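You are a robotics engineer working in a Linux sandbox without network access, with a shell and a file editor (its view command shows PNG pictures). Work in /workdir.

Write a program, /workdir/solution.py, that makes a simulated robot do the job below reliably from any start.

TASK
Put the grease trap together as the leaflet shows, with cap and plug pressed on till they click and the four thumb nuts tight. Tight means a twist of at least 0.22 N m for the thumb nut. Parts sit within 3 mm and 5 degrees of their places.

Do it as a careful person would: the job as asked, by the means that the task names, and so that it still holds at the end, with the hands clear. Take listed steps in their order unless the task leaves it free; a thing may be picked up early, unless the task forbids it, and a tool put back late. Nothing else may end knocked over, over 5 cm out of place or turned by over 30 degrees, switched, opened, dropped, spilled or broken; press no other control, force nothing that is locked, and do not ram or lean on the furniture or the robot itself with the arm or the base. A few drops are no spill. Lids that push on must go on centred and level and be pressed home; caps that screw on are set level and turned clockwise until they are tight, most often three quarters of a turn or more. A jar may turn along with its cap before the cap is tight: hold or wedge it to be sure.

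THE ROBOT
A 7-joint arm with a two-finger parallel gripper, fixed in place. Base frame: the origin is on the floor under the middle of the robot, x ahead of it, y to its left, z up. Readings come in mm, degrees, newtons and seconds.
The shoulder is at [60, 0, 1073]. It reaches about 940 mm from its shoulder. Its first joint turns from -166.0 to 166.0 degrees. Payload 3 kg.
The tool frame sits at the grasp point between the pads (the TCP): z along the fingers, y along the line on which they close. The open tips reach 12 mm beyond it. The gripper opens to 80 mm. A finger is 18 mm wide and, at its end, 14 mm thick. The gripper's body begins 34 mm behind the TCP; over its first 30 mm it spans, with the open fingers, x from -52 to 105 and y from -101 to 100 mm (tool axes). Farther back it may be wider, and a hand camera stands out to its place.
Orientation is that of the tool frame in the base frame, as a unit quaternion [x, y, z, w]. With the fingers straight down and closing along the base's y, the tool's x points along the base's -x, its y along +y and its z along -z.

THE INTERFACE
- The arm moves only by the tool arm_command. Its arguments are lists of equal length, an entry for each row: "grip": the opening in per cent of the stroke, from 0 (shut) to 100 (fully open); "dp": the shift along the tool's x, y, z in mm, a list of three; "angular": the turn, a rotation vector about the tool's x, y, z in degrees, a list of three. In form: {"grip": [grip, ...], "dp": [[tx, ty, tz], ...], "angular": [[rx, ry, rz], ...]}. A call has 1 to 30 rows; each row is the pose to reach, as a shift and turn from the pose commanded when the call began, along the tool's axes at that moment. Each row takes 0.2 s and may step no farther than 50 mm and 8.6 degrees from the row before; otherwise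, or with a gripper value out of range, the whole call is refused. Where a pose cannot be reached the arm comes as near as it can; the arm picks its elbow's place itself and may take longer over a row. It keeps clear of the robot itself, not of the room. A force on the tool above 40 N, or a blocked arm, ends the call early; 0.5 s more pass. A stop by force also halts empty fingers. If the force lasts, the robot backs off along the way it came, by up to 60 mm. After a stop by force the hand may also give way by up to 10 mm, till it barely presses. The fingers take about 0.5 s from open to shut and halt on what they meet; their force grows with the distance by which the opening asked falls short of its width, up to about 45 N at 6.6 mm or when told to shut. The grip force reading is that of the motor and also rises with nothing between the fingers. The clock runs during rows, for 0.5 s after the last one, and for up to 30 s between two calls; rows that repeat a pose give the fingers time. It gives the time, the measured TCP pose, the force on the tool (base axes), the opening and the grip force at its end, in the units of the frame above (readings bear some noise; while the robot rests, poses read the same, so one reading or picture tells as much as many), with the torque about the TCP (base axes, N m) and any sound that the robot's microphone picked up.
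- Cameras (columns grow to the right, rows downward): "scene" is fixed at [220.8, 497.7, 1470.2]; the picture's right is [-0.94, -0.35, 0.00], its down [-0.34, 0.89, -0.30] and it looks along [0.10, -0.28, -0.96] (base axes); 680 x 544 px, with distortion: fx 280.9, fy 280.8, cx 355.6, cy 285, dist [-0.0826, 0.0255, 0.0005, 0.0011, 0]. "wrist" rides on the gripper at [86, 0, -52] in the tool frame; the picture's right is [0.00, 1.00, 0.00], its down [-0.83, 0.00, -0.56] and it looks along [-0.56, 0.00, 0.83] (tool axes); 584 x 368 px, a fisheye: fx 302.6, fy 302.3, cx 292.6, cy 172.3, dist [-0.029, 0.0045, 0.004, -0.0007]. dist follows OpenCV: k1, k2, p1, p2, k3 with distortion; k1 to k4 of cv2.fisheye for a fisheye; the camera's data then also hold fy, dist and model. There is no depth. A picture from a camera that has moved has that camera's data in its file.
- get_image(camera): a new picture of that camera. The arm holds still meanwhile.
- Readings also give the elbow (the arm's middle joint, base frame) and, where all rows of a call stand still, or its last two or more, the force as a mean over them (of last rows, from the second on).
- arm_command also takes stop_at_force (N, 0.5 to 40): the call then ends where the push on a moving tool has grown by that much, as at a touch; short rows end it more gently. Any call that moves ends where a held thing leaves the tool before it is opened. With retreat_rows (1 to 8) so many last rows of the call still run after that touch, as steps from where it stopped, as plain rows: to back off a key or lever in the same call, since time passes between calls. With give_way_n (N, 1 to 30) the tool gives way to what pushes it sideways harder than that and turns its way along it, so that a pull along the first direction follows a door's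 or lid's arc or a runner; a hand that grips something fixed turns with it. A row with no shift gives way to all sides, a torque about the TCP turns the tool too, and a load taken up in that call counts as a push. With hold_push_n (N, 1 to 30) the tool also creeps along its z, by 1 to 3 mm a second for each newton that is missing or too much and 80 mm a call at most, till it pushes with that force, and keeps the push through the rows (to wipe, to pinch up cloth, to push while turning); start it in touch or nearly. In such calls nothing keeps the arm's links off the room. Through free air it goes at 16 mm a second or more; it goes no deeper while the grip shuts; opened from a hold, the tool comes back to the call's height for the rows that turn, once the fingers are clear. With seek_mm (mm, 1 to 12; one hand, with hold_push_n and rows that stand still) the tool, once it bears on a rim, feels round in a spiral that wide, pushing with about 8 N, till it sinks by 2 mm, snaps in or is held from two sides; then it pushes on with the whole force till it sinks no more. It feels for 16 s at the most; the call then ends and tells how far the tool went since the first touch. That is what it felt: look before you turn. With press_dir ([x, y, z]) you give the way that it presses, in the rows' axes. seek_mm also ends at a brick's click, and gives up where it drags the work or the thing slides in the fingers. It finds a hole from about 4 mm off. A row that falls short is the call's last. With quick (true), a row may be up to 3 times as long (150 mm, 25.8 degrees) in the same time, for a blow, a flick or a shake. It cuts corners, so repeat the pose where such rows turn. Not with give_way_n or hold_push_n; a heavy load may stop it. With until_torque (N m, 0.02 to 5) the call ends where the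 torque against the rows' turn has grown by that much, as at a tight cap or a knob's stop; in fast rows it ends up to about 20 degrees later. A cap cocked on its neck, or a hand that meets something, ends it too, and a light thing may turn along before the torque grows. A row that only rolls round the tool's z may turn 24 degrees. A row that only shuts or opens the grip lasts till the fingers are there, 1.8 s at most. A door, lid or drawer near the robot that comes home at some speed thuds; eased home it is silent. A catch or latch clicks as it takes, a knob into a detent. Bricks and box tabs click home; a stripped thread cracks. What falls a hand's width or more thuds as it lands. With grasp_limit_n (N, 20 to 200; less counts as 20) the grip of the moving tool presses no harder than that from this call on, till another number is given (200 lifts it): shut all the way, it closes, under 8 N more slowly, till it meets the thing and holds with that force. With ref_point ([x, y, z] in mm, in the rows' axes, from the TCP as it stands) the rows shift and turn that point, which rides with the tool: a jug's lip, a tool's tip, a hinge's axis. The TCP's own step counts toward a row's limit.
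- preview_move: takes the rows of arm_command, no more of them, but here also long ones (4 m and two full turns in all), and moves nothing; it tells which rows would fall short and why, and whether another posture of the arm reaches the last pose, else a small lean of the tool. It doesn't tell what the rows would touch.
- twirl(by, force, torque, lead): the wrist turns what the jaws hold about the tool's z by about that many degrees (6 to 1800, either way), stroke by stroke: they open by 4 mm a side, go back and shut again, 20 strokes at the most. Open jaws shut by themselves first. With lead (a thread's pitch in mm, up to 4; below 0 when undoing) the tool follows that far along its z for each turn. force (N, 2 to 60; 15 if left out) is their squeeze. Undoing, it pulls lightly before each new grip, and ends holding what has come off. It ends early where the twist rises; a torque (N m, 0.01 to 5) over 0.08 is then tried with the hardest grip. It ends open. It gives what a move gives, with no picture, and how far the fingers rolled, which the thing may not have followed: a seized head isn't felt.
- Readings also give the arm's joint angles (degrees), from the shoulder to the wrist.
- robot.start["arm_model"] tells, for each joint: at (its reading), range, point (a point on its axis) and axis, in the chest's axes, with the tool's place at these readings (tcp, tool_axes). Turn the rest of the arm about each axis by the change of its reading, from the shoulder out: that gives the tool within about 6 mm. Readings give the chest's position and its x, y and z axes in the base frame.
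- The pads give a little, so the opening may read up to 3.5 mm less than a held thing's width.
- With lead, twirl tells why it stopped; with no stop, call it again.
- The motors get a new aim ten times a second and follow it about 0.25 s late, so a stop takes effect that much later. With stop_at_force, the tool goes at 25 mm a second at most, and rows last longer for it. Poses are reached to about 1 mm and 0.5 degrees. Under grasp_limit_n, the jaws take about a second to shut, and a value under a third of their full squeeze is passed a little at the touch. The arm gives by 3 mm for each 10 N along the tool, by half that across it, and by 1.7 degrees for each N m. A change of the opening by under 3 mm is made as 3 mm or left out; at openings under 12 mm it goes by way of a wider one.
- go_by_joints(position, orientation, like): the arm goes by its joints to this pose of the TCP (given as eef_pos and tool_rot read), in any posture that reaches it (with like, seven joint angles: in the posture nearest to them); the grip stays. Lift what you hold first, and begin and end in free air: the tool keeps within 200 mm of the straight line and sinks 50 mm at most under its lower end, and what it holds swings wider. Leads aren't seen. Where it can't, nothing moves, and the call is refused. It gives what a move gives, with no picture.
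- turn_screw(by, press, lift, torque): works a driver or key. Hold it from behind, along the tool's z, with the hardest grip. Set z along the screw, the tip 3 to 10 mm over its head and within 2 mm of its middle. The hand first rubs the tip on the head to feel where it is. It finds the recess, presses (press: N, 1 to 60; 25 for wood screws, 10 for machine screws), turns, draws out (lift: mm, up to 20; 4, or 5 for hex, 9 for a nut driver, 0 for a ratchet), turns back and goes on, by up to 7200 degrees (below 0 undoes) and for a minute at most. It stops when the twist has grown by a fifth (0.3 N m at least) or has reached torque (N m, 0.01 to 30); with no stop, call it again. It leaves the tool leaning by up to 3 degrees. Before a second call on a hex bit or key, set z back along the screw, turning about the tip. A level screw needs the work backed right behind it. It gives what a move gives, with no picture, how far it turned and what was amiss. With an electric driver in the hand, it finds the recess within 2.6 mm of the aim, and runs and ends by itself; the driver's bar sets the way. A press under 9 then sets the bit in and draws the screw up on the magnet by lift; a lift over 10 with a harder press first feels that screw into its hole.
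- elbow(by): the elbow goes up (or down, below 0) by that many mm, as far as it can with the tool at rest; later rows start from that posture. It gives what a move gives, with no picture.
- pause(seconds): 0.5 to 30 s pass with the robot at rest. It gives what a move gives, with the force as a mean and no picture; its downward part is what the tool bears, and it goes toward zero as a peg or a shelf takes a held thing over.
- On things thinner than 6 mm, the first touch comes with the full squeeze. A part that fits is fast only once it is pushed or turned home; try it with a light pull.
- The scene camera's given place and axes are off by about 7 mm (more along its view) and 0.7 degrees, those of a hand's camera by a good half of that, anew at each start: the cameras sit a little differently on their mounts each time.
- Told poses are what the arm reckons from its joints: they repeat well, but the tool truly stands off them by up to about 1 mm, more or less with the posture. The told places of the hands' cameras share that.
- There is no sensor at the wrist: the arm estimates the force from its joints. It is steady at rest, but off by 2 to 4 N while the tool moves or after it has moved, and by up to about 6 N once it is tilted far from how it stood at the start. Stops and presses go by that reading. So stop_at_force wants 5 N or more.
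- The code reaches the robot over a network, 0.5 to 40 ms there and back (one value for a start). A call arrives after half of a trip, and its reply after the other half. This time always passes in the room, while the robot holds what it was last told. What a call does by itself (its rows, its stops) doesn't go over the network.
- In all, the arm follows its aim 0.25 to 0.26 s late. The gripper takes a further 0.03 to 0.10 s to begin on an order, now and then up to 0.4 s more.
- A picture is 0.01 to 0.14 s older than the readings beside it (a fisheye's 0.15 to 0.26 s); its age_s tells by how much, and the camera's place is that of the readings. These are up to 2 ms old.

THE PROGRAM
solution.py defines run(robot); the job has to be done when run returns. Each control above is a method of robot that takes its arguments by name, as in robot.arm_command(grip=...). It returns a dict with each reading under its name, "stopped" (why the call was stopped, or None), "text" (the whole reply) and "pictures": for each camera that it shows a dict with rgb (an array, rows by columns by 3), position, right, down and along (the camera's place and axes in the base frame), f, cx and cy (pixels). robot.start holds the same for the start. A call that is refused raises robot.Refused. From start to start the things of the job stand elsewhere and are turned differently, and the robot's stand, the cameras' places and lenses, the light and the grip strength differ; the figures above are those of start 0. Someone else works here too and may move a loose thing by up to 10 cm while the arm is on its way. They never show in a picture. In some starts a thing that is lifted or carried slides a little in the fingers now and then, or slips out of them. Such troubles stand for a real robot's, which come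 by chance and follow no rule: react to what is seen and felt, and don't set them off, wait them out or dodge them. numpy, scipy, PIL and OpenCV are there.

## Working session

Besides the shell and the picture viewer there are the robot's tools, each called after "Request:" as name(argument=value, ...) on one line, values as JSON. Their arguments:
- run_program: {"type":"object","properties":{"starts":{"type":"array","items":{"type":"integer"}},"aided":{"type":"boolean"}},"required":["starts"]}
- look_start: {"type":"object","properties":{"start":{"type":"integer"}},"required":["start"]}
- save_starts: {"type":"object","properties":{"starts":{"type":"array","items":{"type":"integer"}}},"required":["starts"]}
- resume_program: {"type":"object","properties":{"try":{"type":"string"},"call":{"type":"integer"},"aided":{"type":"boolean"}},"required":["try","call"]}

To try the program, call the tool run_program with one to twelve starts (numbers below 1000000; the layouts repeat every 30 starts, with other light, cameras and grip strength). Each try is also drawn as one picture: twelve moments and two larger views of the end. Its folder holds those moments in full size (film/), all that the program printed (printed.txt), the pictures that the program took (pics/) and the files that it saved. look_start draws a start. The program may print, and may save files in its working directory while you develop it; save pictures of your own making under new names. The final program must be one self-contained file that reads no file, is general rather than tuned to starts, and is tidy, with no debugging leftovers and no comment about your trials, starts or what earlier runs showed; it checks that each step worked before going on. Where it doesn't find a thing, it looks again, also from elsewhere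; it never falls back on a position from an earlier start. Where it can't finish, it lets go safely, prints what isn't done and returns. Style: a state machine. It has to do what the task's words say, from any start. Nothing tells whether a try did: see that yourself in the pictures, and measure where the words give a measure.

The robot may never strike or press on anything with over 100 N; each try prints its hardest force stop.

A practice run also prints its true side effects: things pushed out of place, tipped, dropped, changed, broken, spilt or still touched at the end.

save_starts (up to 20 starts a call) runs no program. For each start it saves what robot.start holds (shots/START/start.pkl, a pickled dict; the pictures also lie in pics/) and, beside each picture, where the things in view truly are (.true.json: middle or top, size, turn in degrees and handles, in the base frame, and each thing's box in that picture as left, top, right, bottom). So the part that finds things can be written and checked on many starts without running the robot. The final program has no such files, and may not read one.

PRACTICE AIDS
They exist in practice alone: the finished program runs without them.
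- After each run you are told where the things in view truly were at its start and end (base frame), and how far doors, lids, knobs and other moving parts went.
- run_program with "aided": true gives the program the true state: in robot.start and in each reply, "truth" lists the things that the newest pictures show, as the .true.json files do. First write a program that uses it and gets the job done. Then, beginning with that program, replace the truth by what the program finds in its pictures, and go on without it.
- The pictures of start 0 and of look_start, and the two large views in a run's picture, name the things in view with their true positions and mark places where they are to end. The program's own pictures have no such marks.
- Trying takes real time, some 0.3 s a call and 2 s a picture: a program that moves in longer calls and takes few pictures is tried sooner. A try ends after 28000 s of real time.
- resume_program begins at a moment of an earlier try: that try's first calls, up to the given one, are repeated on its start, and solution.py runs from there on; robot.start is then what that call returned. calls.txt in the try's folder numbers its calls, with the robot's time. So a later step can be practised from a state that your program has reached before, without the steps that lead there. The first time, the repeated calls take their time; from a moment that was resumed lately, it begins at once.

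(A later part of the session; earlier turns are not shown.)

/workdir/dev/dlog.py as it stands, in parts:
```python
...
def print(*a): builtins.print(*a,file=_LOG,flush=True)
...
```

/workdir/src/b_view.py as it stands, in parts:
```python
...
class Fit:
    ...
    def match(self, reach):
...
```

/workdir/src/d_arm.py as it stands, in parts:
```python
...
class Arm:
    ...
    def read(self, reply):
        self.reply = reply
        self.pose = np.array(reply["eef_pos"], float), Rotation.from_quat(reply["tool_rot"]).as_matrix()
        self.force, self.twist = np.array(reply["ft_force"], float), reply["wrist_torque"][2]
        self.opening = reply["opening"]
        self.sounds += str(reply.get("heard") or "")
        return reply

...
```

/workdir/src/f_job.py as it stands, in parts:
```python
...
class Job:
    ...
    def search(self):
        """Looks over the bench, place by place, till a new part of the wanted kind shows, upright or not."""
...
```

```bash
cd /workdir && cat dev/show.py dev/crop.py dev/ev.sh dev/vlib.py; awk '/find cap/{f=1} f{print; n++} n>70{exit}' runs/051_start174/log.txt | cut -c1-230
```

```text
import sys,pickle,cv2,numpy as np
# show.py out scale cols files...
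out,sc,cols=sys.argv[1],float(sys.argv[2]),int(sys.argv[3]); ims=[]
for f in sys.argv[4:]:
    rot=f.endswith('@'); f=f.rstrip('@')
    crop=None
    if ':' in f: f,c=f.split(':'); crop=list(map(int,c.split(',')))
    if f.endswith('pkl'):
        im=pickle.load(open(f,'rb'))['pic']['rgb']; im=(im if im.ndim==3 else cv2.imdecode(im,1))[:,:,::-1].copy()
    else: im=cv2.imread(f)
    if crop: im=im[crop[1]:crop[3],crop[0]:crop[2]]
    if rot: im=im[::-1,::-1]
    im=cv2.resize(im,None,fx=sc,fy=sc,interpolation=cv2.INTER_CUBIC if sc>1 else cv2.INTER_AREA); cv2.putText(im,f.split('/')[-1][:-4],(4,16),0,.55,(0,255,255),1); ims.append(im)
H=max(i.shape[0] for i in ims);W=max(i.shape[1] for i in ims)
ims=[cv2.copyMakeBorder(i,0,H-i.shape[0],0,W-i.shape[1],0) for i in ims]
while len(ims)%cols: ims.append(np.zeros_like(ims[0]))
cv2.imwrite(out,np.vstack([np.hstack(ims[k:k+cols]) for k in range(0,len(ims),cols)]))
exec(open('dev/vlib.py').read())
# crop.py x,y,z halfsize_mm cols files...
P=np.array(list(map(float,sys.argv[1].split(',')))); half=float(sys.argv[2]); ims=[]
for f in sys.argv[4:]:
    if ',' in f: P=np.array(list(map(float,f.split(',')))); continue
    v=load(f); uv=v.project(P)
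    if not (0<uv[0]<584 and 0<uv[1]<368): continue
    r=half*302/np.linalg.norm(P-v.eye); im=(255*(np.clip(v.d['pic']['rgb'][:,:,::-1],0,255)/255.)**.75).astype(np.uint8)
    s=150/r; im=cv2.warpAffine(im,np.array([[s,0,150-s*uv[0]],[0,s,150-s*uv[1]]]),(300,300),flags=cv2.INTER_CUBIC)
    cv2.putText(im,f.split('/')[-1][:-4],(4,16),0,.5,(0,255,255),1); ims.append(im)
tile(ims[:18],int(sys.argv[3]))
#!/bin/sh
# usage: ev.sh run from to : compact log between two call numbers
f=runs/$1/log.txt; [ -f $f ] || f=runs/$1/printed.txt
awk -v a=$2 -v b=$3 '/^\[[0-9]+s c/{split($2,x,"c");c=x[2]+0} c>=a&&c<=b' $f | grep -v "^      load " | cut -c1-${4:-210}
import sys,glob,pickle,time,os
for f in sorted(glob.glob('/workdir/src/[a-e]*.py')): exec(compile(open(f).read(),f,'exec'))
np.set_printoptions(precision=2,suppress=True,linewidth=170)
def load(f,mount=None,told=False):
    d=pickle.load(open(f,'rb'))
    if d['pic']['rgb'].ndim<3: d['pic']['rgb']=cv2.imdecode(d['pic']['rgb'],1)
    mount=d.get('mount',np.zeros(6)) if mount is None else mount
    v=View(d['pic'],d['p'],d['opening'],mount); v.d=d; v.name=f
    if told: v.told=(np.array(d['pic']['position']),v.told[1]); v.remount(mount)
    return v
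def truth(run):
    T={}
    for t in pickle.load(open(run+'/truth.pk','rb')): T.setdefault(t['name'],[]).append(standing(*t['centre'][:2],t['yaw']))
    return T
def draw(v,model,pose,sc=3,crop=None,mask=False):
    im=np.clip(v.rgb[:,:,::-1],0,255); im=(255*(im/255.)**.75).astype(np.uint8)
    if mask: im[v.clear==0]//=2
    im=cv2.resize(im,None,fx=sc,fy=sc,interpolation=cv2.INTER_CUBIC); pts=[]
    for e in model(carry(inverse(pose),v.eye)):
        uv=(v.project(carry(pose,e.points))+.5)*sc-.5; pts.append(uv); cl=trace(v,pose,e,2.5)[2]
        for p,c in zip(uv,cl): cv2.circle(im,tuple(np.round(p).astype(int)),1,(0,255,0) if c>.5 else (0,0,255),-1)
    if crop:
        c=np.vstack(pts).mean(0); im=cv2.getRectSubPix(im,crop,tuple(map(float,c)))
    return im
def tile(ims,cols,out='tmp/a.png'):
    ims=list(ims)
    while len(ims)%cols: ims.append(np.zeros_like(ims[0]))
    cv2.imwrite(out,np.vstack([np.hstack(ims[k:k+cols]) for k in range(0,len(ims),cols)]))
def pp(pose): return np.r_[pose[0],bearing(pose[1][:,0])]

def shapefit(items,make,x0,reaches=(6,4,3,2,2,2),prior=None,verbose=True,mount=None):
    """items: (view,pose); make(x,eye,k)->edges. fits the shape parameters; mount(x,k) may give the mount of item k"""
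    x=np.array(x0,float)+1e-3; x0=x.copy(); pr=np.full(len(x),20.) if prior is None else np.array(prior,float)
    three=make.__code__.co_argcount==3
    mk=(lambda x,e,k:make(x,e,k)) if three else (lambda x,e,k:make(x,e))
    for reach in reaches:
        M=[]
        for k,(v,pose) in enumerate(items):
            if mount: v.remount(mount(x,k))
            eye=carry(inverse(pose),v.eye); es=mk(x,eye,k); tr=[trace(v,pose,e,reach) for e in es]
            f,n,cl,sh=[np.concatenate(p) for p in zip(*tr)]
            M.append((v,pose,eye,f,n,cl*np.concatenate([np.full(len(e.points),e.weight) for e in es])))
        def res(x):
            r=[]
            for k,(v,pose,eye,found,normal,cl) in enumerate(M):
                if mount: v.remount(mount(x,k))
                P=np.vstack([e.points for e in mk(x,eye,k)]); r.append(((v.project(carry(pose,P))-found)*normal).sum(1))
            return np.concatenate(r)
        r=res(x); J=np.column_stack([(res(x+1e-5*e)-r)*1e5 for e in np.eye(len(x))]); cl=np.concatenate([m[-1] for m in M]); st=0*x; sc=max(.5,reach/4)
        for wd in (3*sc,2*sc,sc,sc,sc):
            w=cl/(1+((r+J@st)/wd)**2)**2; H=(J.T*w)@J+np.diag(pr**-2)
            st=-np.linalg.solve(H,(J.T*w)@r+(x-x0)/pr**2)
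        x=x+st
    r=res(x)
    if verbose: print(x,'\nsd',np.sqrt(np.diag(np.linalg.inv(H)))*.4,'med',np.median(np.abs(r[cl>.5])))
    return x
[382s c167 412r] find cap 
    look v037_find [ 619.2  443.1 1039.7] spin -0 err [ 0.1  0.  -0.3] q3 -12.3
    look v038_find [ 705.7  424.2 1039.6] spin 95 err [-0.2  0.1 -0.4] q3 2.5
      noted wash(769,67)0.08 wash(830,73)0.19
      noted wash(313,253)0.82 thum(621,370)0.03
      fit_part confirm [673.1 486.3 740. ] tilt 0 [-0.1  0.6  0.   0.   0.  -0.7] sup 0.86 shown 1.00
[388s c171 423r] approach cap at [673.1 486.3 740. ] tilt 0 pitch 4 roll 0 off 0 slant 0 swerve 0 aside False spin 130 room 12
    look v039_approach [673.5 486.4 819.5] spin 130 err [0.4 0.1 0.5] q3 9.9
      fit_part approach [670.7 487.8 740. ] tilt 0 [-2.   2.   0.   0.   0.  -7.4] sup 0.18 shown 1.00
      view sup 0.18
[402s c174 430r] back_off cap 
[404s c175 431r] find cap 
    look v040_find [ 608.2  512.7 1039.9] spin -65 err [ 0.1  0.6 -0.1] q3 -19.4
      truth pipe cap [757.0, 520.0, 753.0] tilt 0 local [169.5 252.6  13. ]
    look v041_find [ 665.7  416.8 1040.3] spin 49 err [0.6 0.  0.3] q3 -5.6
      truth pipe cap [757.0, 520.0, 753.0] tilt 0 local [169.5 252.6  13. ]
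      noted cap(673,486)0.70 thum(789,78)0.21 cap(756,520)0.42 thum(432,42)0.15
      noted cap(673,486)0.30 cap(757,520)0.84
      fit_part confirm [673.1 486.3 740. ] tilt 0 [0. 0. 0. 0. 0. 0.] sup 0.00 shown 1.00
      fit_fallen confirm [662.8 486.3 751.3] tilt 54 [0. 0. 0. 0. 0. 0.] sup 0.00 shown 1.00
      fit_part confirm [673.1 486.3 740. ] tilt 0 [0. 0. 0. 0. 0. 0.] sup 0.00 shown 1.00
[417s c180 445r] find cap 
    look v042_find [ 679.1  462.5 1039.6] spin -0 err [-0.   0.1 -0.4] q3 -10.8
      truth pipe cap [757.0, 520.0, 753.0] tilt 0 local [169.5 252.6  13. ]
    look v043_find [ 714.4  411.  1040.1] spin 95 err [ 0.2 -0.2  0.1] q3 2.4
      truth pipe cap [757.0, 520.0, 753.0] tilt 0 local [169.5 252.6  13. ]
      noted wash(830,73)0.05 cap(756,520)1.29
      noted wash(313,253)0.93 cap(756,520)1.50
      fit_part confirm [756.2 520.  740. ] tilt 0 [-0.2 -0.3  0.   0.   0.   0.6] sup 0.94 shown 1.00
[427s c184 455r] find cap 
    look v044_find [ 643.7  506.  1039.9] spin -64 err [-0.2 -0.  -0.1] q3 -18.0
      truth pipe cap [757.0, 520.0, 753.0] tilt 0 local [169.5 252.6  13. ]
    look v045_find [ 706.2  424.3 1039.8] spin 48 err [ 0.3  0.1 -0.2] q3 -6.7
      truth pipe cap [757.0, 520.0, 753.0] tilt 0 local [169.5 252.6  13. ]
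      noted wash(769,67)0.20 thum(791,79)0.30
      noted
      fit_part confirm [756.3 520.  740. ] tilt 0 [ 0.1 -0.   0.   0.   0.   1. ] sup 0.93 shown 1.00
[441s c188 468r] find cap 
    look v046_find [ 658.7  488.8 1040.5] spin -33 err [0.1 0.1 0.5] q3 -14.9
      truth pipe cap [757.0, 520.0, 753.0] tilt 0 local [169.5 252.6  13. ]
    look v047_find [ 679.3  462.  1040.1] spin 0 err [ 0.2 -0.4  0.1] q3 -10.6
      truth pipe cap [757.0, 520.0, 753.0] tilt 0 local [169.5 252.6  13. ]
      noted wash(614,44)0.70 wash(769,67)0.25
      noted
      fit_part confirm [756.5 519.8 740. ] tilt 0 [ 0.1 -0.3  0.   0.   0.   0.5] sup 0.97 shown 1.00
[451s c192 480r] find cap 
    look v048_find [ 714.9  411.4 1040. ] spin 95 err [0.5 0.5 0. ] q3 2.7
      truth pipe cap [757.0, 520.0, 753.0] tilt 0 local [169.5 252.6  13. ]
    look v049_find [ 643.9  505.8 1039.9] spin -64 err [-0.2  0.  -0.1] q3 -17.7
      truth pipe cap [757.0, 520.0, 753.0] tilt 0 local [169.5 252.6  13. ]
      noted wash(313,253)1.09
      noted wash(614,44)1.05 wash(769,67)0.36 thum(513,322)0.16
      fit_part confirm [756.1 520.1 740. ] tilt 0 [-0.3  0.5  0.   0.   0.  -0.6] sup 0.93 shown 1.00
[464s c196 505r] find cap 
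[464s c196 505r] search cap 
    look v050_search [ 524.9  520.5 1039.9] spin -0 err [ 0.2 -0.2 -0.1] q3 -8.7
      noted
    look v051_search [ 421.1  414.9 1040.1] spin 0 err [ 0.3 -0.2  0.1] q3 -8.0
      noted thum(264,472)0.04 wash(832,227)0.16
    look v052_search [ 413.3  406.7 1039.7] spin 0 err [ 0.2  0.6 -0.3] q3 -7.8
      noted wash(769,67)0.46 wash(832,227)0.34 wash(803,201)0.16
    look v053_search [ 302.5  291.4 1039.9] spin -0 err [ 0.5  0.3 -0.1] q3 -8.2
      noted wash(314,254)1.50 wash(613,46)1.46 wash(769,67)0.58 wash(782,182)0.28
    look v054_search [ 277.3  249.2 1040.1] spin 0 err [0.8 0.2 0.1] q3 -7.6
      noted wash(614,46)1.50 wash(769,67)0.64 thum(432,42)0.03 wash(783,185)0.35 thum(699,30)0.20
    look v055_search [ 167.5  311.8 1040.1] spin 0 err [ 0.1 -0.2  0.1] q3 -0.3
      noted thum(47,397)0.19
    look v056_search [  42.6  329.3 1040.3] spin -0 err [-0.1 -0.2  0.3] q3 8.2
      noted thum(47,397)0.04 thum(-6,407)0.22
    look v057_search [  31.9  549.6 1039.8] spin 0 err [ 0.7  0.4 -0.2] q3 11.9
      noted
```

```bash
cd /workdir && R=runs/051_start162; ls $R | head -5; python3 dev/show.py tmp/a.png 1.25 2 $R/v025_bring.pkl $R/v027_bring.pkl $R/v028_lost.pkl $R/v029_check.pkl runs/051_start186/v028_retake.pkl runs/051_start186/v030_retake.pkl
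```

```text
calls.txt
film
film.png
log.txt
pics
```

View /workdir/tmp/a.png

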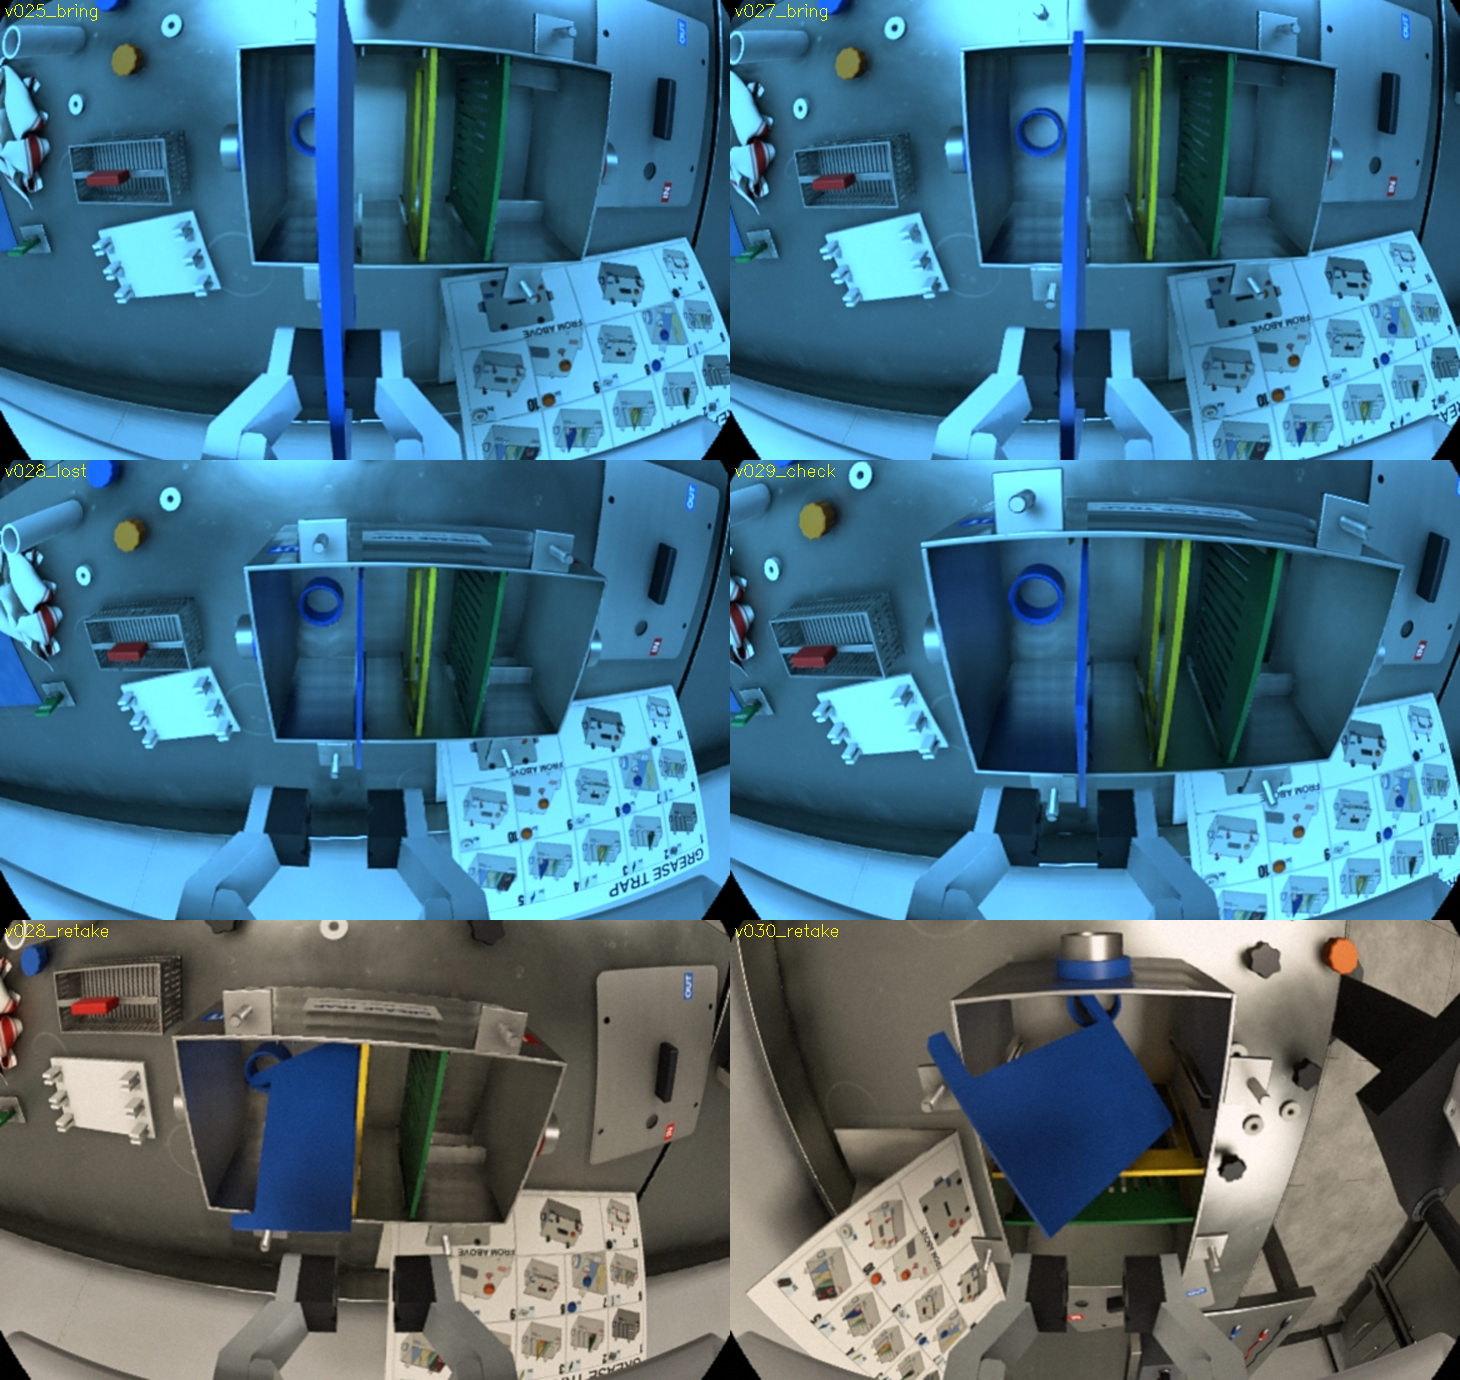

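```bash
cd /workdir && for d in runs/0[2-5]*; do s=$(grep -h SUMMARY $d/printed.txt 2>/dev/null | tail -1); [ -n "$s" ] && echo "$(basename $d) $s"; done | grep -v FORCED | cut -c1-200 | awk '{print}' | grep -E "lost:|STUCK|draw_out:(scum|weir|screen)" | sed 's/SUMMARY [0-9]* r//' ; for d in runs/0[2-5]*; do grep -h SUMMARY $d/printed.txt 2>/dev/null | tail -1; done | grep -v FORCED | wc -l
```

```text
020_start100  1470.3 s ['back_off:basket', 'lost:lid', "STUCK:the plug won't go home", 'set_down:thumb nut'] left 0
020_start105  1889.0 s ['draw_out:scum plate', 'draw_out:scum plate', 'draw_out:scum plate', 'draw_out:scum plate', 'draw_out:scum plate', 'draw_out:scum plate', 'back_off:scum plate', '
020_start115  1441.5 s ['back_off:thumb nut', 'back_off:thumb nut', 'back_off:thumb nut', 'back_off:thumb nut', 'search:thumb nut', 'search:thumb nut', 'STUCK:16 attempts to find the thu
020_start117  1377.0 s ['back_off:basket', 'back_off:basket', 'back_off:basket', "STUCK:the plug won't go home"] left 0
020_start118  724.7 s ['back_off:scum plate', 'search:scum plate', 'back_off:lid', 'back_off:lid', 'back_off:lid', 'search:lid', 'search:lid', 'search:lid', 'search:lid', 'STUCK:3 attempt
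020_start91  1410.3 s ['back_off:lid', 'search:washer', 'search:washer', 'search:washer', 'search:washer', 'STUCK:3 attempts to search for the washer have failed'] left 0
020_start93  1446.5 s ['lost:plug', 'back_off:plug', 'back_off:plug', 'back_off:plug', 'back_off:plug', 'search:plug', 'search:plug', 'search:plug', 'search:plug', 'STUCK:3 attempts to s
023_start121  1521.2 s tow:dip tow:dip lost:washer left 0
023_start127  1257.5 s STUCK:Refused('row 1 steps farther than a row can; nothing moved') left 0
023_start132  1658.4 s step_back:thumb search:washer search:washer search:washer STUCK:Stuck('18 attempts to follow a faint sighting have failed') step_back:thumb STUCK:Stuck('18 attempt
023_start138  1748.5 s back_off:screen lost:washer search:washer search:washer search:washer STUCK:Stuck('18 attempts to follow a faint sighting have failed') step_back:thumb STUCK:Stuck
023_start142  1430.5 s tow:dip back_off:cap draw_out:washer set_down:washer STUCK:Refused('row 1 steps farther than a row can; nothing moved') left 0
023_start143  2320.6 s lost:washer back_off:washer back_off:washer back_off:washer back_off:washer back_off:washer back_off:washer back_off:washer step_back:thumb back_off:washer back_of
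027_start130  2259.6 s lost:weir retake:weir search:weir search:weir search:weir search:weir STUCK:Stuck('3 attempts to search for it have failed') draw_out:scum draw_out:scum draw_out:s
027_start136  99.2 s STUCK:Stuck("the trap isn't to be seen") left 0
027_start142  1812.8 s lost:basket tow:dip lost:plug set_down:plug set_down:plug draw_out:washer set_down:washer left 0
027_start144  1641.9 s lost:plug set_down:plug set_down:plug left 0
033_start122  2184.1 s back_off:washer back_off:washer draw_out:thumb lost:thumb retake:thumb set_down:thumb set_down:thumb set_down:thumb set_down:thumb draw_out:thumb set_down:thumb dr
033_start140  1913.3 s lost:dip retake:dip search:dip search:dip search:dip STUCK:Stuck('18 attempts to follow a faint sighting have failed') left 0
033_start145  1586.2 s lost:weir tighten:thumb tighten:thumb tighten:thumb STUCK:Stuck('3 attempts to tighten it have failed') left 0
033_start148  1604.1 s search:screen lost:thumb left 0
039_start152  1684.4 s search:screen lost:dip back_off:washer left 0
039_start155  1724.7 s lost:cap retake:cap set_down:cap set_down:cap left 0
039_start158  2690.7 s unscrew:thumb draw_out:thumb lost:thumb retake:thumb step_back:thumb retake:washer search:washer search:washer back_off:washer search:washer STUCK:Stuck('18 attemp
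039_start161  1702.6 s back_off:cap lost:lid lost:thumb left 0
040_start190  1296.5 s step_back:thumb retake:washer search:washer search:washer back_off:washer back_off:washer back_off:washer STUCK:Stuck('30 attempts to find it have failed') step_ba
041_start162  1133.1 s search:weir search:weir search:weir search:weir STUCK:Stuck('3 attempts to search for it have failed') search:scum lost:scum retake:scum search:scum search:scum STU
041_start163  2023.1 s unscrew:thumb STUCK:Stuck("a nut doesn't come off its stud") tighten:thumb unscrew:thumb unscrew:thumb unscrew:thumb unscrew:thumb unscrew:thumb unscrew:thumb unsc
050_start162  2224.6 s lost:washer retake:washer left 0
050_start171  2371.3 s set_down:washer set_down:washer lost:thumb left 0
050_start177  2140.3 s lost:lid draw_out:lid set_down:lid left 0
051_start162  2664.8 s draw_out:scum lost:scum retake:dip back_off:dip retake:dip back_off:dip retake:dip back_off:dip retake:dip back_off:dip retake:dip STUCK:Stuck('4 attempts to fit i
051_start166  1947.7 s search:screen lost:plug set_down:plug set_down:thumb lost:thumb set_down:thumb lost:thumb left 0
051_start174  2052.8 s back_off:cap search:cap search:cap search:cap search:cap STUCK:Stuck('3 attempts to search for it have failed') left 0
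051_start176  1760.8 s tow:dip lost:thumb retake:thumb set_down:thumb left 0
051_start181  1849.7 s search:screen lost:basket tow:dip tow:dip tow:dip set_down:plug back_off:plug left 0
051_start186  1483.2 s search:screen lost:scum retake:scum search:scum STUCK:Stuck('30 attempts to find it have failed') retake:dip back_off:dip retake:dip back_off:dip retake:dip back_o
100
```

```bash
cd /workdir && cat > dev/slips.py <<'E'
import glob,re,os
for d in sorted(glob.glob('runs/0[2-9]*')):
    f=d+'/log.txt'
    if not os.path.exists(f): f=d+'/printed.txt'
    if not os.path.exists(f): continue
    t=open(f).read()
    if 'FORCED' in t: continue
    L=[l for l in t.split('\n') if re.match(r'\[\d+s c',l)]
    for i,l in enumerate(L):
        if re.search(r'\] lost ',l):
            tm=lambda x:int(re.match(r'\[(\d+)s',x).group(1))
            print(d[5:],L[i-1].split('] ')[1].split()[0],'+%ds'%(tm(l)-tm(L[i-1])),l.split('] lost ')[1][:90],'->',L[i+1].split('] ')[1].split()[0] if i+1<len(L) else '')
E
python3 dev/slips.py; echo; python3 - <<'E'
import glob,re,os
n=0
for d in sorted(glob.glob('/workdir/runs/0[2-9]*')):
    f=d+'/log.txt'
    if not os.path.exists(f): continue
    T=open(f).read().split('\n')
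    for i,l in enumerate(T):
        if re.search(r'\] insert \w+ plate',l):
            n+=1; j=i+1; ex=[]
            while not T[j].startswith('['): ex.append(T[j]); j+=1
            m=[e for e in ex if 'first touch' in e]
            if m or 'release' not in T[j]: print(d[-12:],l.split('] ')[1],[re.sub(r'.*>> \S+ (\[.*?\]).*touch: (\[.*?\]).*',r'\1 \2',e) for e in m],T[j].split('] ')[1][:40])
print(n)
E
```

```text
020_start100 take +10s lid at [231.7 733.4 968.5] local [-379.5  -71.2  228.5] -> find
020_start93 bring +1s plug at [499.5 264.1 969.8] local [202.2 146.1 229.8] -> find
023_start121 bring +3s washer at [515.9 502.  960.2] local [210.5  20.4 220.2] -> find
023_start138 take +9s washer at [209.6 475.3 888.4] local [ -85.9 -226.8  148.4] -> find
023_start143 bring +2s washer at [627.3 347.6 960.3] local [ 58.1 143.2 220.3] -> find
023_start143 take +7s washer at [455.1 166.  931.1] local [  69.2 -106.5  191.1] -> check
023_start143 take +7s washer at [433.4 163.1 916.1] local [  74.6 -104.7  176.1] -> check
023_start143 take +7s washer at [412.3 162.  950.6] local [  72.7 -104.4  210.6] -> check
023_start143 take +8s washer at [394.4 161.8 951.3] local [  72.  -105.   211.3] -> check
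023_start143 take +7s washer at [376.9 161.2 948.7] local [  73.2 -103.3  208.7] -> check
023_start143 take +7s washer at [362.3 161.6 949.5] local [  75.2 -103.   209.5] -> find
023_start143 take +7s washer at [344.6 161.6 949.3] local [  74.1 -104.4  209.3] -> 
027_start130 bring +3s weir plate at [ 521.4  478.9 1066.9] local [  6.3 -45.4 326.9] -> check
027_start130 insert +24s scum plate at [578.  455.5 966. ] local [ 62.6 -21.7 226. ] -> check
027_start130 take +8s dip pipe at [700.4 279.4 903.4] local [274.  -61.3 163.4] -> find
027_start142 take +11s basket at [568.4 294.9 990.1] local [314.  -90.9 250.1] -> find
027_start142 take +10s plug at [393.2 355.6 912.5] local [ 146.6 -171.5  172.5] -> find
027_start144 take +11s plug at [444.7 232.8 873.3] local [ 148.9 -170.8  133.3] -> find
033_start122 draw_out +3s thumb nut at [ 490.7  623.8 1001.4] local [ 55.7  39.6 261.4] -> retake
033_start140 insert +2s dip pipe at [ 569.8  492.2 1033.7] local [ 99.5  -0.5 293.7] -> retake
033_start145 take +7s weir plate at [816.7 228.8 908.4] local [ 47.  291.  168.4] -> find
033_start148 take +11s thumb nut at [159.1 557.1 960.7] local [ -99.3 -187.2  220.7] -> find
039_start152 take +11s dip pipe at [382.6 375.9 977.1] local [ 154.4 -213.4  237.1] -> find
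039_start155 bring +3s cap at [604.6 380.6 974.6] local [151.5  -5.2 234.6] -> retake
039_start158 draw_out +1s thumb nut at [232.7 554.1 957.8] local [-78.8 -97.  217.8] -> retake
039_start161 take +10s lid at [ 45.3 778.2 914.6] local [-385.1  -67.8  174.6] -> find
039_start161 take +11s thumb nut at [103.9 548.7 961.8] local [-182.3 -192.6  221.8] -> find
040_start196 take +9s thumb nut at [338.9 355.7 914.4] local [ -66.3 -208.4  174.4] -> find
040_start196 bring +2s thumb nut at [437.  345.4 968.1] local [  11.5 -147.7  228.1] -> find
040_start196 take +11s thumb nut at [205.3 687.2 930.9] local [-391.7  -63.   190.9] -> find
041_start162 insert +20s scum plate at [553.5 412.3 982.3] local [ 55.1   1.7 242.3] -> check
050_start162 bring +2s washer at [491.2 316.2 959.8] local [  87.2 -109.5  219.8] -> check
050_start171 take +11s thumb nut at [176.4 428.7 904.3] local [ -27.7 -223.5  164.3] -> find
050_start177 take +7s lid at [ 62.1 834.2 799.4] local [-397.3  -63.4   59.4] -> find
051_start162 insert +28s scum plate at [557.9 409.2 964.1] local [ 60.3   3.3 224.1] -> check
051_start162 take +12s plug at [652.1 144.9 971.2] local [321.9 -97.5 231.2] -> find
051_start162 take +9s thumb nut at [343.4 352.4 866.7] local [ -36.9 -195.5  126.7] -> find
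051_start166 take +10s plug at [571.8 113.7 861.4] local [ 271.6 -216.   121.4] -> find
051_start166 take +11s thumb nut at [207.7 687.4 968.6] local [-389.8  -66.5  228.6] -> find
051_start166 bring +2s thumb nut at [287.7 678.4 967. ] local [-327.3  -14.8  227. ] -> find
051_start176 screw +14s thumb nut at [247.9 529.9 933.6] local [-79.7 -97.8 193.6] -> retake
051_start181 take +7s basket at [501.4 409.5 847.6] local [264.8 -57.2 107.6] -> find
051_start186 bring +3s scum plate at [ 544.7  400.2 1076.3] local [102.2  17.6 336.3] -> check
051_start186 take +10s lid at [153.9 706.2 857.5] local [-391.1  -39.8  117.5] -> find
051_start186 take +8s lid at [154.5 707.6 794.6] local [-391.7  -38.4   54.6] -> find

023_start121 insert weir plate  ['[357.3 631.2 876.1] [0.5, 1.7, 0.0]'] release weir plate over -0.5 F [ 1.1 -4.
027_start130 insert screen plate  ['[483.2 515.1 892.4] [2.0, 2.0, -79.7]'] release screen plate over 12.4 F [-0.9  
027_start130 insert scum plate  ['[ 574.3  462.1 1007.2] [-3.8, -0.9, -6.1]'] draw_out scum plate over 126.5 F [-2.7 -
027_start130 insert scum plate  ['[ 579.5  464.6 1011.2] [0.3, 0.5, -6.1]'] draw_out scum plate over 130.3 F [-1.1  
027_start130 insert scum plate  ['[577.8 465.8 976.3] [-0.8, 2.4, -35.3]'] draw_out scum plate over 95.3 F [-1.9 -1
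027_start130 insert scum plate  ['[575.8 460.3 976.4] [-0.8, -1.4, -0.4]'] draw_out scum plate over 93.8 F [-1.8 -0
027_start130 insert scum plate  ['[567.  456.4 977.5] [-7.5, -2.6, 0.7]'] draw_out scum plate over 93.7 F [-1.2 -1
027_start130 insert scum plate  ['[578.2 455.  966.8] [3.7, -3.7, -48.3]'] lost scum plate at [578.  455.5 966. 
027_start142 insert screen plate  ['[377.3 614.4 896.3] [0.4, -0.7, -21.1]'] release screen plate over 13.7 F [ 0.8 -
039_start158 insert scum plate  ['[398.  521.8 878.9] [0.5, -0.7, -0.4]'] release scum plate over -0.7 F [-1.8 -3.
039_start160 insert screen plate  ['[485.  517.2 879.3] [0.7, 1.6, -0.4]'] release screen plate over -0.9 F [-0.4 -
039_start160 insert weir plate  ['[522.  480.  878.4] [1.7, 1.7, -63.4]'] release weir plate over -0.8 F [0.1 0.  
041_start162 insert scum plate  ['[553.7 412.4 982.4] [-0.3, 3.9, -45.2]'] lost scum plate at [553.5 412.3 982.3
051_start162 insert scum plate  ['[560.3 417.9 972.4] [-4.2, 0.5, -45.3]'] draw_out scum plate over 92.0 F [-2.6 -4
051_start162 insert scum plate  ['[557.6 408.4 964.5] [-6.7, -9.5, -10.2]'] lost scum plate at [557.9 409.2 964.1
186
```

```bash
cd /workdir && grep -n -B4 -A2 "force" runs/051_start167/log.txt | grep -v "      load" | grep -B6 -A3 -E "above 40|40 N|force stop|limit" | cut -c1-260 | head -30; echo ----; grep -E "^\[" runs/051_start162/log.txt | awk '/thumb nut/' | cut -c1-150 | head -90
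```

```text
305-      fit track_trap [ 1.1  0.2  0.   0.   0.  -0. ] sup 0.88 shown 0.28
306-[711s c337 756r] insert washer 
307-      >> 734.5 [564.7 489.5 911.6] [-6.4 -6.7 13.3] open 24.0 ['the tool went since the first touch: [0.2, -0.1, -0.6]']
308-[734s c340 856r] settle washer 
309:      >> 738.7 [564.5 492.1 910.4] [2.3 0.3 1.3] open 24.7 ['stopped in row 1: the force on the tool passed its limit at 40 N (the readings are from after the stop); the commanded pose is now the measured one']
310-      feel 24.7 F [2.3 0.3 1.3] head 158.0 aim 158.0
311-      feel 24.0 F [ 2.1  0.6 -1.8] head 148.6 aim 148.6
----
[1090s c487 1168r] go_on thumb nut 
[1090s c487 1168r] find thumb nut 
[1097s c491 1175r] approach thumb nut at [253.3 443.2 740. ] tilt 0 pitch 0 roll 0 off 0 slant 0 swerve 0 aside False spin -60 room 12
[1111s c494 1184r] take thumb nut 
[1122s c498 1192r] bring thumb nut held [-0.4  0.  23.3] open 34.4 F [-2.6 -1.6 -1.3]
[1133s c502 1203r] insert thumb nut 
[1135s c503 1210r] screw thumb nut over 7.8 F [-1.5 -2.9  1.1] xy [0.7 0.7]
[1227s c546 1540r] release thumb nut over -0.4 F [ 0.5  2.8 -0.3] xy [-0.2  0.9]
[1230s c549 1547r] check thumb nut sounds 
[1233s c551 1549r] go_on thumb nut 
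[1233s c551 1549r] find thumb nut 
[1241s c555 1556r] approach thumb nut at [303.  401.3 740. ] tilt 0 pitch 0 roll 0 off 0 slant 0 swerve 0 aside False spin -60 room 11
[1255s c558 1564r] take thumb nut 
[1266s c562 1573r] bring thumb nut held [ 1.   0.  22.5] open 34.2 F [-2.4  0.5 -0.2]
[1276s c566 1584r] insert thumb nut 
[1279s c567 1591r] screw thumb nut over 7.6 F [-2.2 -2.   1.8] xy [0.2 1.4]
[1372s c614 1941r] release thumb nut over -0.6 F [-1.8  0.   1.1] xy [0.3 0.6]
[1375s c617 1952r] check thumb nut sounds 
[1381s c622 1956r] go_on thumb nut 
[1381s c622 1956r] find thumb nut 
[1388s c626 1963r] approach thumb nut at [343.5 353.  740. ] tilt 0 pitch 0 roll 0 off 0 slant 0 swerve 0 aside False spin 10 room 12
[1400s c629 1970r] take thumb nut 
[1409s c633 1978r] lost thumb nut at [343.4 352.4 866.7] local [ -36.9 -195.5  126.7]
[1414s c638 1985r] find thumb nut 
[1424s c642 1998r] approach thumb nut at [343.9 353.4 740. ] tilt 0 pitch 0 roll 0 off 0 slant 0 swerve 0 aside False spin 10 room 12
[1440s c645 2007r] take thumb nut 
[1452s c649 2016r] bring thumb nut held [-0.2  0.  23.3] open 34.4 F [-4.  -1.3 -0.4]
[1476s c658 2043r] insert thumb nut 
[1479s c659 2049r] screw thumb nut over 7.5 F [-0.3 -2.5  2.8] xy [0.2 0.7]
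[1568s c698 2347r] release thumb nut over -0.9 F [1.5 2.8 0.7] xy [0.2 0.6]
[1571s c701 2354r] check thumb nut sounds 
[1577s c706 2358r] go_on thumb nut 
[1577s c706 2358r] find thumb nut 
[1584s c710 2369r] approach thumb nut at [421.4 305.4 740. ] tilt 0 pitch 4 roll 0 off 0 slant 1 swerve 0 aside False spin 10 room 11
[1601s c713 2378r] take thumb nut 
[1612s c717 2386r] bring thumb nut held [ 1.5  0.  23.1] open 34.8 F [-1.   1.1 -1.4]
[1622s c721 2395r] insert thumb nut 
[1624s c722 2400r] screw thumb nut over 7.7 F [-0.8 -2.9  3.5] xy [0.3 0.2]
[1711s c761 2667r] release thumb nut over -0.4 F [-0.4 -1.7  1.2] xy [-0.6  0.6]
[1714s c764 2672r] check thumb nut sounds 
[1716s c766 2674r] go_on thumb nut 
[1716s c766 2674r] tighten thumb nut 
[1741s c782 2716r] inspect thumb nut 
[1762s c792 2728r] go_on thumb nut 
[1762s c792 2728r] tighten thumb nut 
[1786s c809 2769r] inspect thumb nut 
[1793s c811 2773r] unscrew thumb nut 
[1918s c858 3114r] draw_out thumb nut over 16.0 F [-1.4 -3.  -0.4] xy [-0.1 -1.2]
[1927s c862 3123r] bring thumb nut held [ 1.   0.  22.5] open 34.2 F [-1.3 -2.1  1.1]
[1936s c866 3134r] insert thumb nut 
[1946s c869 3168r] screw thumb nut over 5.0 F [-2.2 -1.4  2.5] xy [ 0.1 -0.2]
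[2034s c908 3432r] release thumb nut over -1.1 F [-1.1  0.7  0.6] xy [-0.5 -0. ]
[2036s c911 3438r] check thumb nut sounds 
[2039s c913 3440r] go_on thumb nut 
[2039s c913 3440r] tighten thumb nut 
[2063s c928 3471r] inspect thumb nut 
[2078s c936 3481r] unscrew thumb nut 
[2211s c986 3848r] draw_out thumb nut over 16.1 F [ 0.  -1.4 -0.4] xy [-0.  -1.1]
[2220s c990 3856r] bring thumb nut held [-0.2  0.  23.3] open 34.0 F [ 0.8 -1.6  0.5]
[2228s c993 3864r] set_down thumb nut held [-0.2  0.  23.3] open 34.0 F [-2.2 -2.1  2.9]
[2255s c1004 3885r] find thumb nut 
[2266s c1011 3895r] approach thumb nut at [257.  669.2 740. ] tilt 0 pitch 0 roll 0 off 0 slant 0 swerve 0 aside False spin 10 room 12
[2281s c1014 3903r] take thumb nut 
[2292s c1018 3911r] bring thumb nut held [ 0.3  0.  23.2] open 34.0 F [-3.  -1.1 -0.1]
[2298s c1020 3917r] set_down thumb nut held [ 0.3  0.  23.2] open 34.0 F [-2.7  0.1  1.6]
[2327s c1031 3938r] find thumb nut 
[2337s c1038 3948r] approach thumb nut at [257.1 669.1 740. ] tilt 0 pitch 0 roll 0 off 0 slant 0 swerve 0 aside False spin 10 room 12
[2352s c1041 3956r] take thumb nut 
[2363s c1045 3963r] bring thumb nut held [ 0.3  0.  22.6] open 34.8 F [-2.2 -1.4 -0.3]
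[2386s c1053 3983r] insert thumb nut 
[2388s c1054 3988r] screw thumb nut over 7.5 F [-1.1 -1.   7.5] xy [0.4 0.7]
[2477s c1096 4222r] release thumb nut over -0.2 F [-0.2 -3.3 -1.6] xy [0.7 0.8]
[2481s c1099 4228r] check thumb nut sounds 
[2487s c1104 4232r] go_on thumb nut 
[2487s c1104 4232r] tighten thumb nut 
[2511s c1120 4273r] inspect thumb nut 
[2528s c1127 4286r] go_on thumb nut 
[2528s c1127 4286r] tighten thumb nut 
[2553s c1142 4312r] inspect thumb nut 
[2574s c1152 4325r] go_on thumb nut 
[2574s c1152 4325r] tighten thumb nut 
[2594s c1164 4351r] inspect thumb nut 
[2612s c1171 4362r] go_on thumb nut 
[2612s c1171 4362r] tighten thumb nut 
[2640s c1190 4402r] inspect thumb nut 
```

```bash
cd /workdir && sh dev/ev.sh 051_start162 809 811; sh dev/ev.sh 051_start162 928 928;  sh dev/ev.sh 051_start162 990 993; sh dev/ev.sh 051_start162 1018 1020; echo; grep -h "fit inspect" runs/051*/log.txt | awk '{print $(NF-2), $NF}' | sort -n | head -30 | tr '\n' ';'; echo; sh dev/ev.sh 051_start167 333 352
```

```text
[1786s c809 2769r] inspect thumb nut 
    look v134_inspect [429.3 280.5 979.8] spin 0 err [-0.3  0.2 -0.2] q3 2.0
      truth thumb nut [537.0, 578.0, 919.0] tilt 0 local [-79.6  98.6 179. ]
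      truth thumb nut [494.0, 329.0, 919.0] tilt 0 local [ 80.1 -97.2 179. ]
      truth thumb nut [642.0, 457.0, 919.0] tilt 0 local [ 80.6  98.4 179. ]
      fit track_trap [-0.3 -0.1  0.   0.   0.   0.3] sup 0.54 shown 0.68
      fit inspect [0.7 0.4 0.3 0.  0.  0. ] sup 0.61 shown 1.00
[1793s c811 2773r] unscrew thumb nut 
    look v135_unscrew [ 469.6  310.7 1009.9] spin 0 err [ 0.2  0.2 -0.1] q3 2.2
      truth thumb nut [537.0, 578.0, 919.0] tilt 0 local [-79.6  98.6 179. ]
      truth thumb nut [494.0, 329.0, 919.0] tilt 0 local [ 80.1 -97.2 179. ]
      truth thumb nut [642.0, 457.0, 919.0] tilt 0 local [ 80.6  98.4 179. ]
      fit track_trap [ 0.1 -0.6  0.   0.   0.  -0. ] sup 0.81 shown 0.91
      fit_part shows_seated [493.2 328.  906.3] tilt 0 [ 0.4 -0.1  0.3  0.   0.  -5.1] sup 0.85 shown 1.00
[2063s c928 3471r] inspect thumb nut 
    look v140_inspect [577.6 403.8 979.5] spin 0 err [ 0.2 -0.5 -0.5] q3 -1.0
      truth thumb nut [537.0, 576.0, 919.0] tilt 0 local [-80.3  98.7 179. ]
      truth thumb nut [491.0, 327.0, 919.0] tilt 0 local [ 79.4 -97.8 179. ]
      truth thumb nut [641.0, 454.0, 919.0] tilt 0 local [ 80.   98.7 179. ]
      fit track_trap [ 0.3 -0.   0.   0.   0.  -0.1] sup 0.80 shown 0.59
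      fit inspect [-0.8  1.8  1.   0.   0.   0. ] sup 1.00 shown 1.00
    look v141_inspect [689.8 389.9 979.8] spin 96 err [ 0.  -0.1 -0.2] q3 12.1
      truth thumb nut [537.0, 576.0, 919.0] tilt 0 local [-80.8  98.6 179. ]
      truth thumb nut [491.0, 327.0, 919.0] tilt 0 local [ 79.3 -97.6 179. ]
      truth thumb nut [641.0, 454.0, 919.0] tilt 0 local [ 79.5  98.9 179. ]
      fit track_trap [-1.5 -1.9  0.   0.   0.  -0.3] sup 0.69 shown 0.60
      fit inspect [-0.9  1.1  0.6  0.   0.   0. ] sup 0.67 shown 1.00
[2220s c990 3856r] bring thumb nut held [-0.2  0.  23.3] open 34.0 F [ 0.8 -1.6  0.5]
    look v144_bring [639.7 453.2 957.4] spin 185 err [-0.1 -0.5 -0.9] q3 3.9
      truth held [-0.3  0.4  5.9] 0 thumb nut
      fit measure_held [-4.9  0.   0.   0.   0.   0. ] sup 0.83 shown 1.00
[2228s c993 3864r] set_down thumb nut held [-0.2  0.  23.3] open 34.0 F [-2.2 -2.1  2.9]
    look v145_set_down [ 463.5  401.2 1060.3] spin 0 err [-0.1 -0.2  0.3] q3 -1.7
      truth thumb nut [537.0, 576.0, 919.0] tilt 0 local [-79.8  99.4 179. ]
      truth thumb nut [491.0, 327.0, 919.0] tilt 0 local [ 79.8 -97.2 179. ]
      truth thumb nut [257.0, 669.0, 753.0] tilt 0 local [-332.3  -53.3   13. ]
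      fit track_trap [ 0. -0.  0.  0.  0. -0.] sup 0.91 shown 0.90
[2292s c1018 3911r] bring thumb nut held [ 0.3  0.  23.2] open 34.0 F [-3.  -1.1 -0.1]
    look v149_bring [639.8 453.4 958.3] spin 185 err [0.1 0.2 0.1] q3 7.5
      truth held [-0.3 -0.3  7.9] 0 thumb nut
      fit measure_held [-2.6 -0.   0.   0.   0.   0. ] sup 0.78 shown 1.00
[2298s c1020 3917r] set_down thumb nut held [ 0.3  0.  23.2] open 34.0 F [-2.7  0.1  1.6]
    look v150_set_down [ 463.8  401.4 1060.1] spin 0 err [ 0.  -0.1  0.1] q3 -5.3
      truth thumb nut [537.0, 576.0, 919.0] tilt 0 local [-80.   99.1 179. ]
      truth thumb nut [491.0, 327.0, 919.0] tilt 0 local [ 79.7 -97.3 179. ]
      truth thumb nut [257.0, 669.0, 753.0] tilt 0 local [-332.4  -53.8   13. ]
      fit track_trap [ 0.1 -0.   0.   0.   0.  -0. ] sup 0.87 shown 0.90

0.00 0.00;0.61 1.00;0.67 1.00;0.78 1.00;0.83 1.00;0.83 1.00;0.83 1.00;0.83 1.00;0.83 1.00;0.89 1.00;0.89 1.00;0.89 1.00;0.89 1.00;0.89 1.00;0.89 1.00;0.94 1.00;0.94 1.00;0.94 1.00;0.94 1.00;0.94 1.00;0.94 1.00;0.94 1.00;0.94 1.00;0.94 1.00;0.94 1.00;0.94 1.00;0.94 1.00;0.94 1.00;0.94 1.00;0.94 1.00;
[706s c334 749r] bring washer held [ 0.9  0.  15. ] open 24.0 F [ 0.9  0.  -0.6]
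    look v067_bring [563.9 491.2 950.4] spin 10 err [-0.3  0.1  0.4] q3 0.7
      truth held [-0.3 -0.2  4.6] 1 nylon washer
      fit measure_held [ 0.1 -0.3  0.   0.   0.   0. ] sup 0.68 shown 0.63
      fit track_trap [ 1.1  0.2  0.   0.   0.  -0. ] sup 0.88 shown 0.28
[711s c337 756r] insert washer 
      >> 734.5 [564.7 489.5 911.6] [-6.4 -6.7 13.3] open 24.0 ['the tool went since the first touch: [0.2, -0.1, -0.6]']
[734s c340 856r] settle washer 
      >> 738.7 [564.5 492.1 910.4] [2.3 0.3 1.3] open 24.7 ['stopped in row 1: the force on the tool passed its limit at 40 N (the readings are from after the stop); the commanded pose is now the measured one']
      feel 24.7 F [2.3 0.3 1.3] head 158.0 aim 158.0
      feel 24.0 F [ 2.1  0.6 -1.8] head 148.6 aim 148.6
      feel 24.5 F [ 0.4  0.2 -1.2] head 139.6 aim 139.6
      feel 25.0 F [ 1.1 -0.4 -1. ] head 130.5 aim 130.6
```

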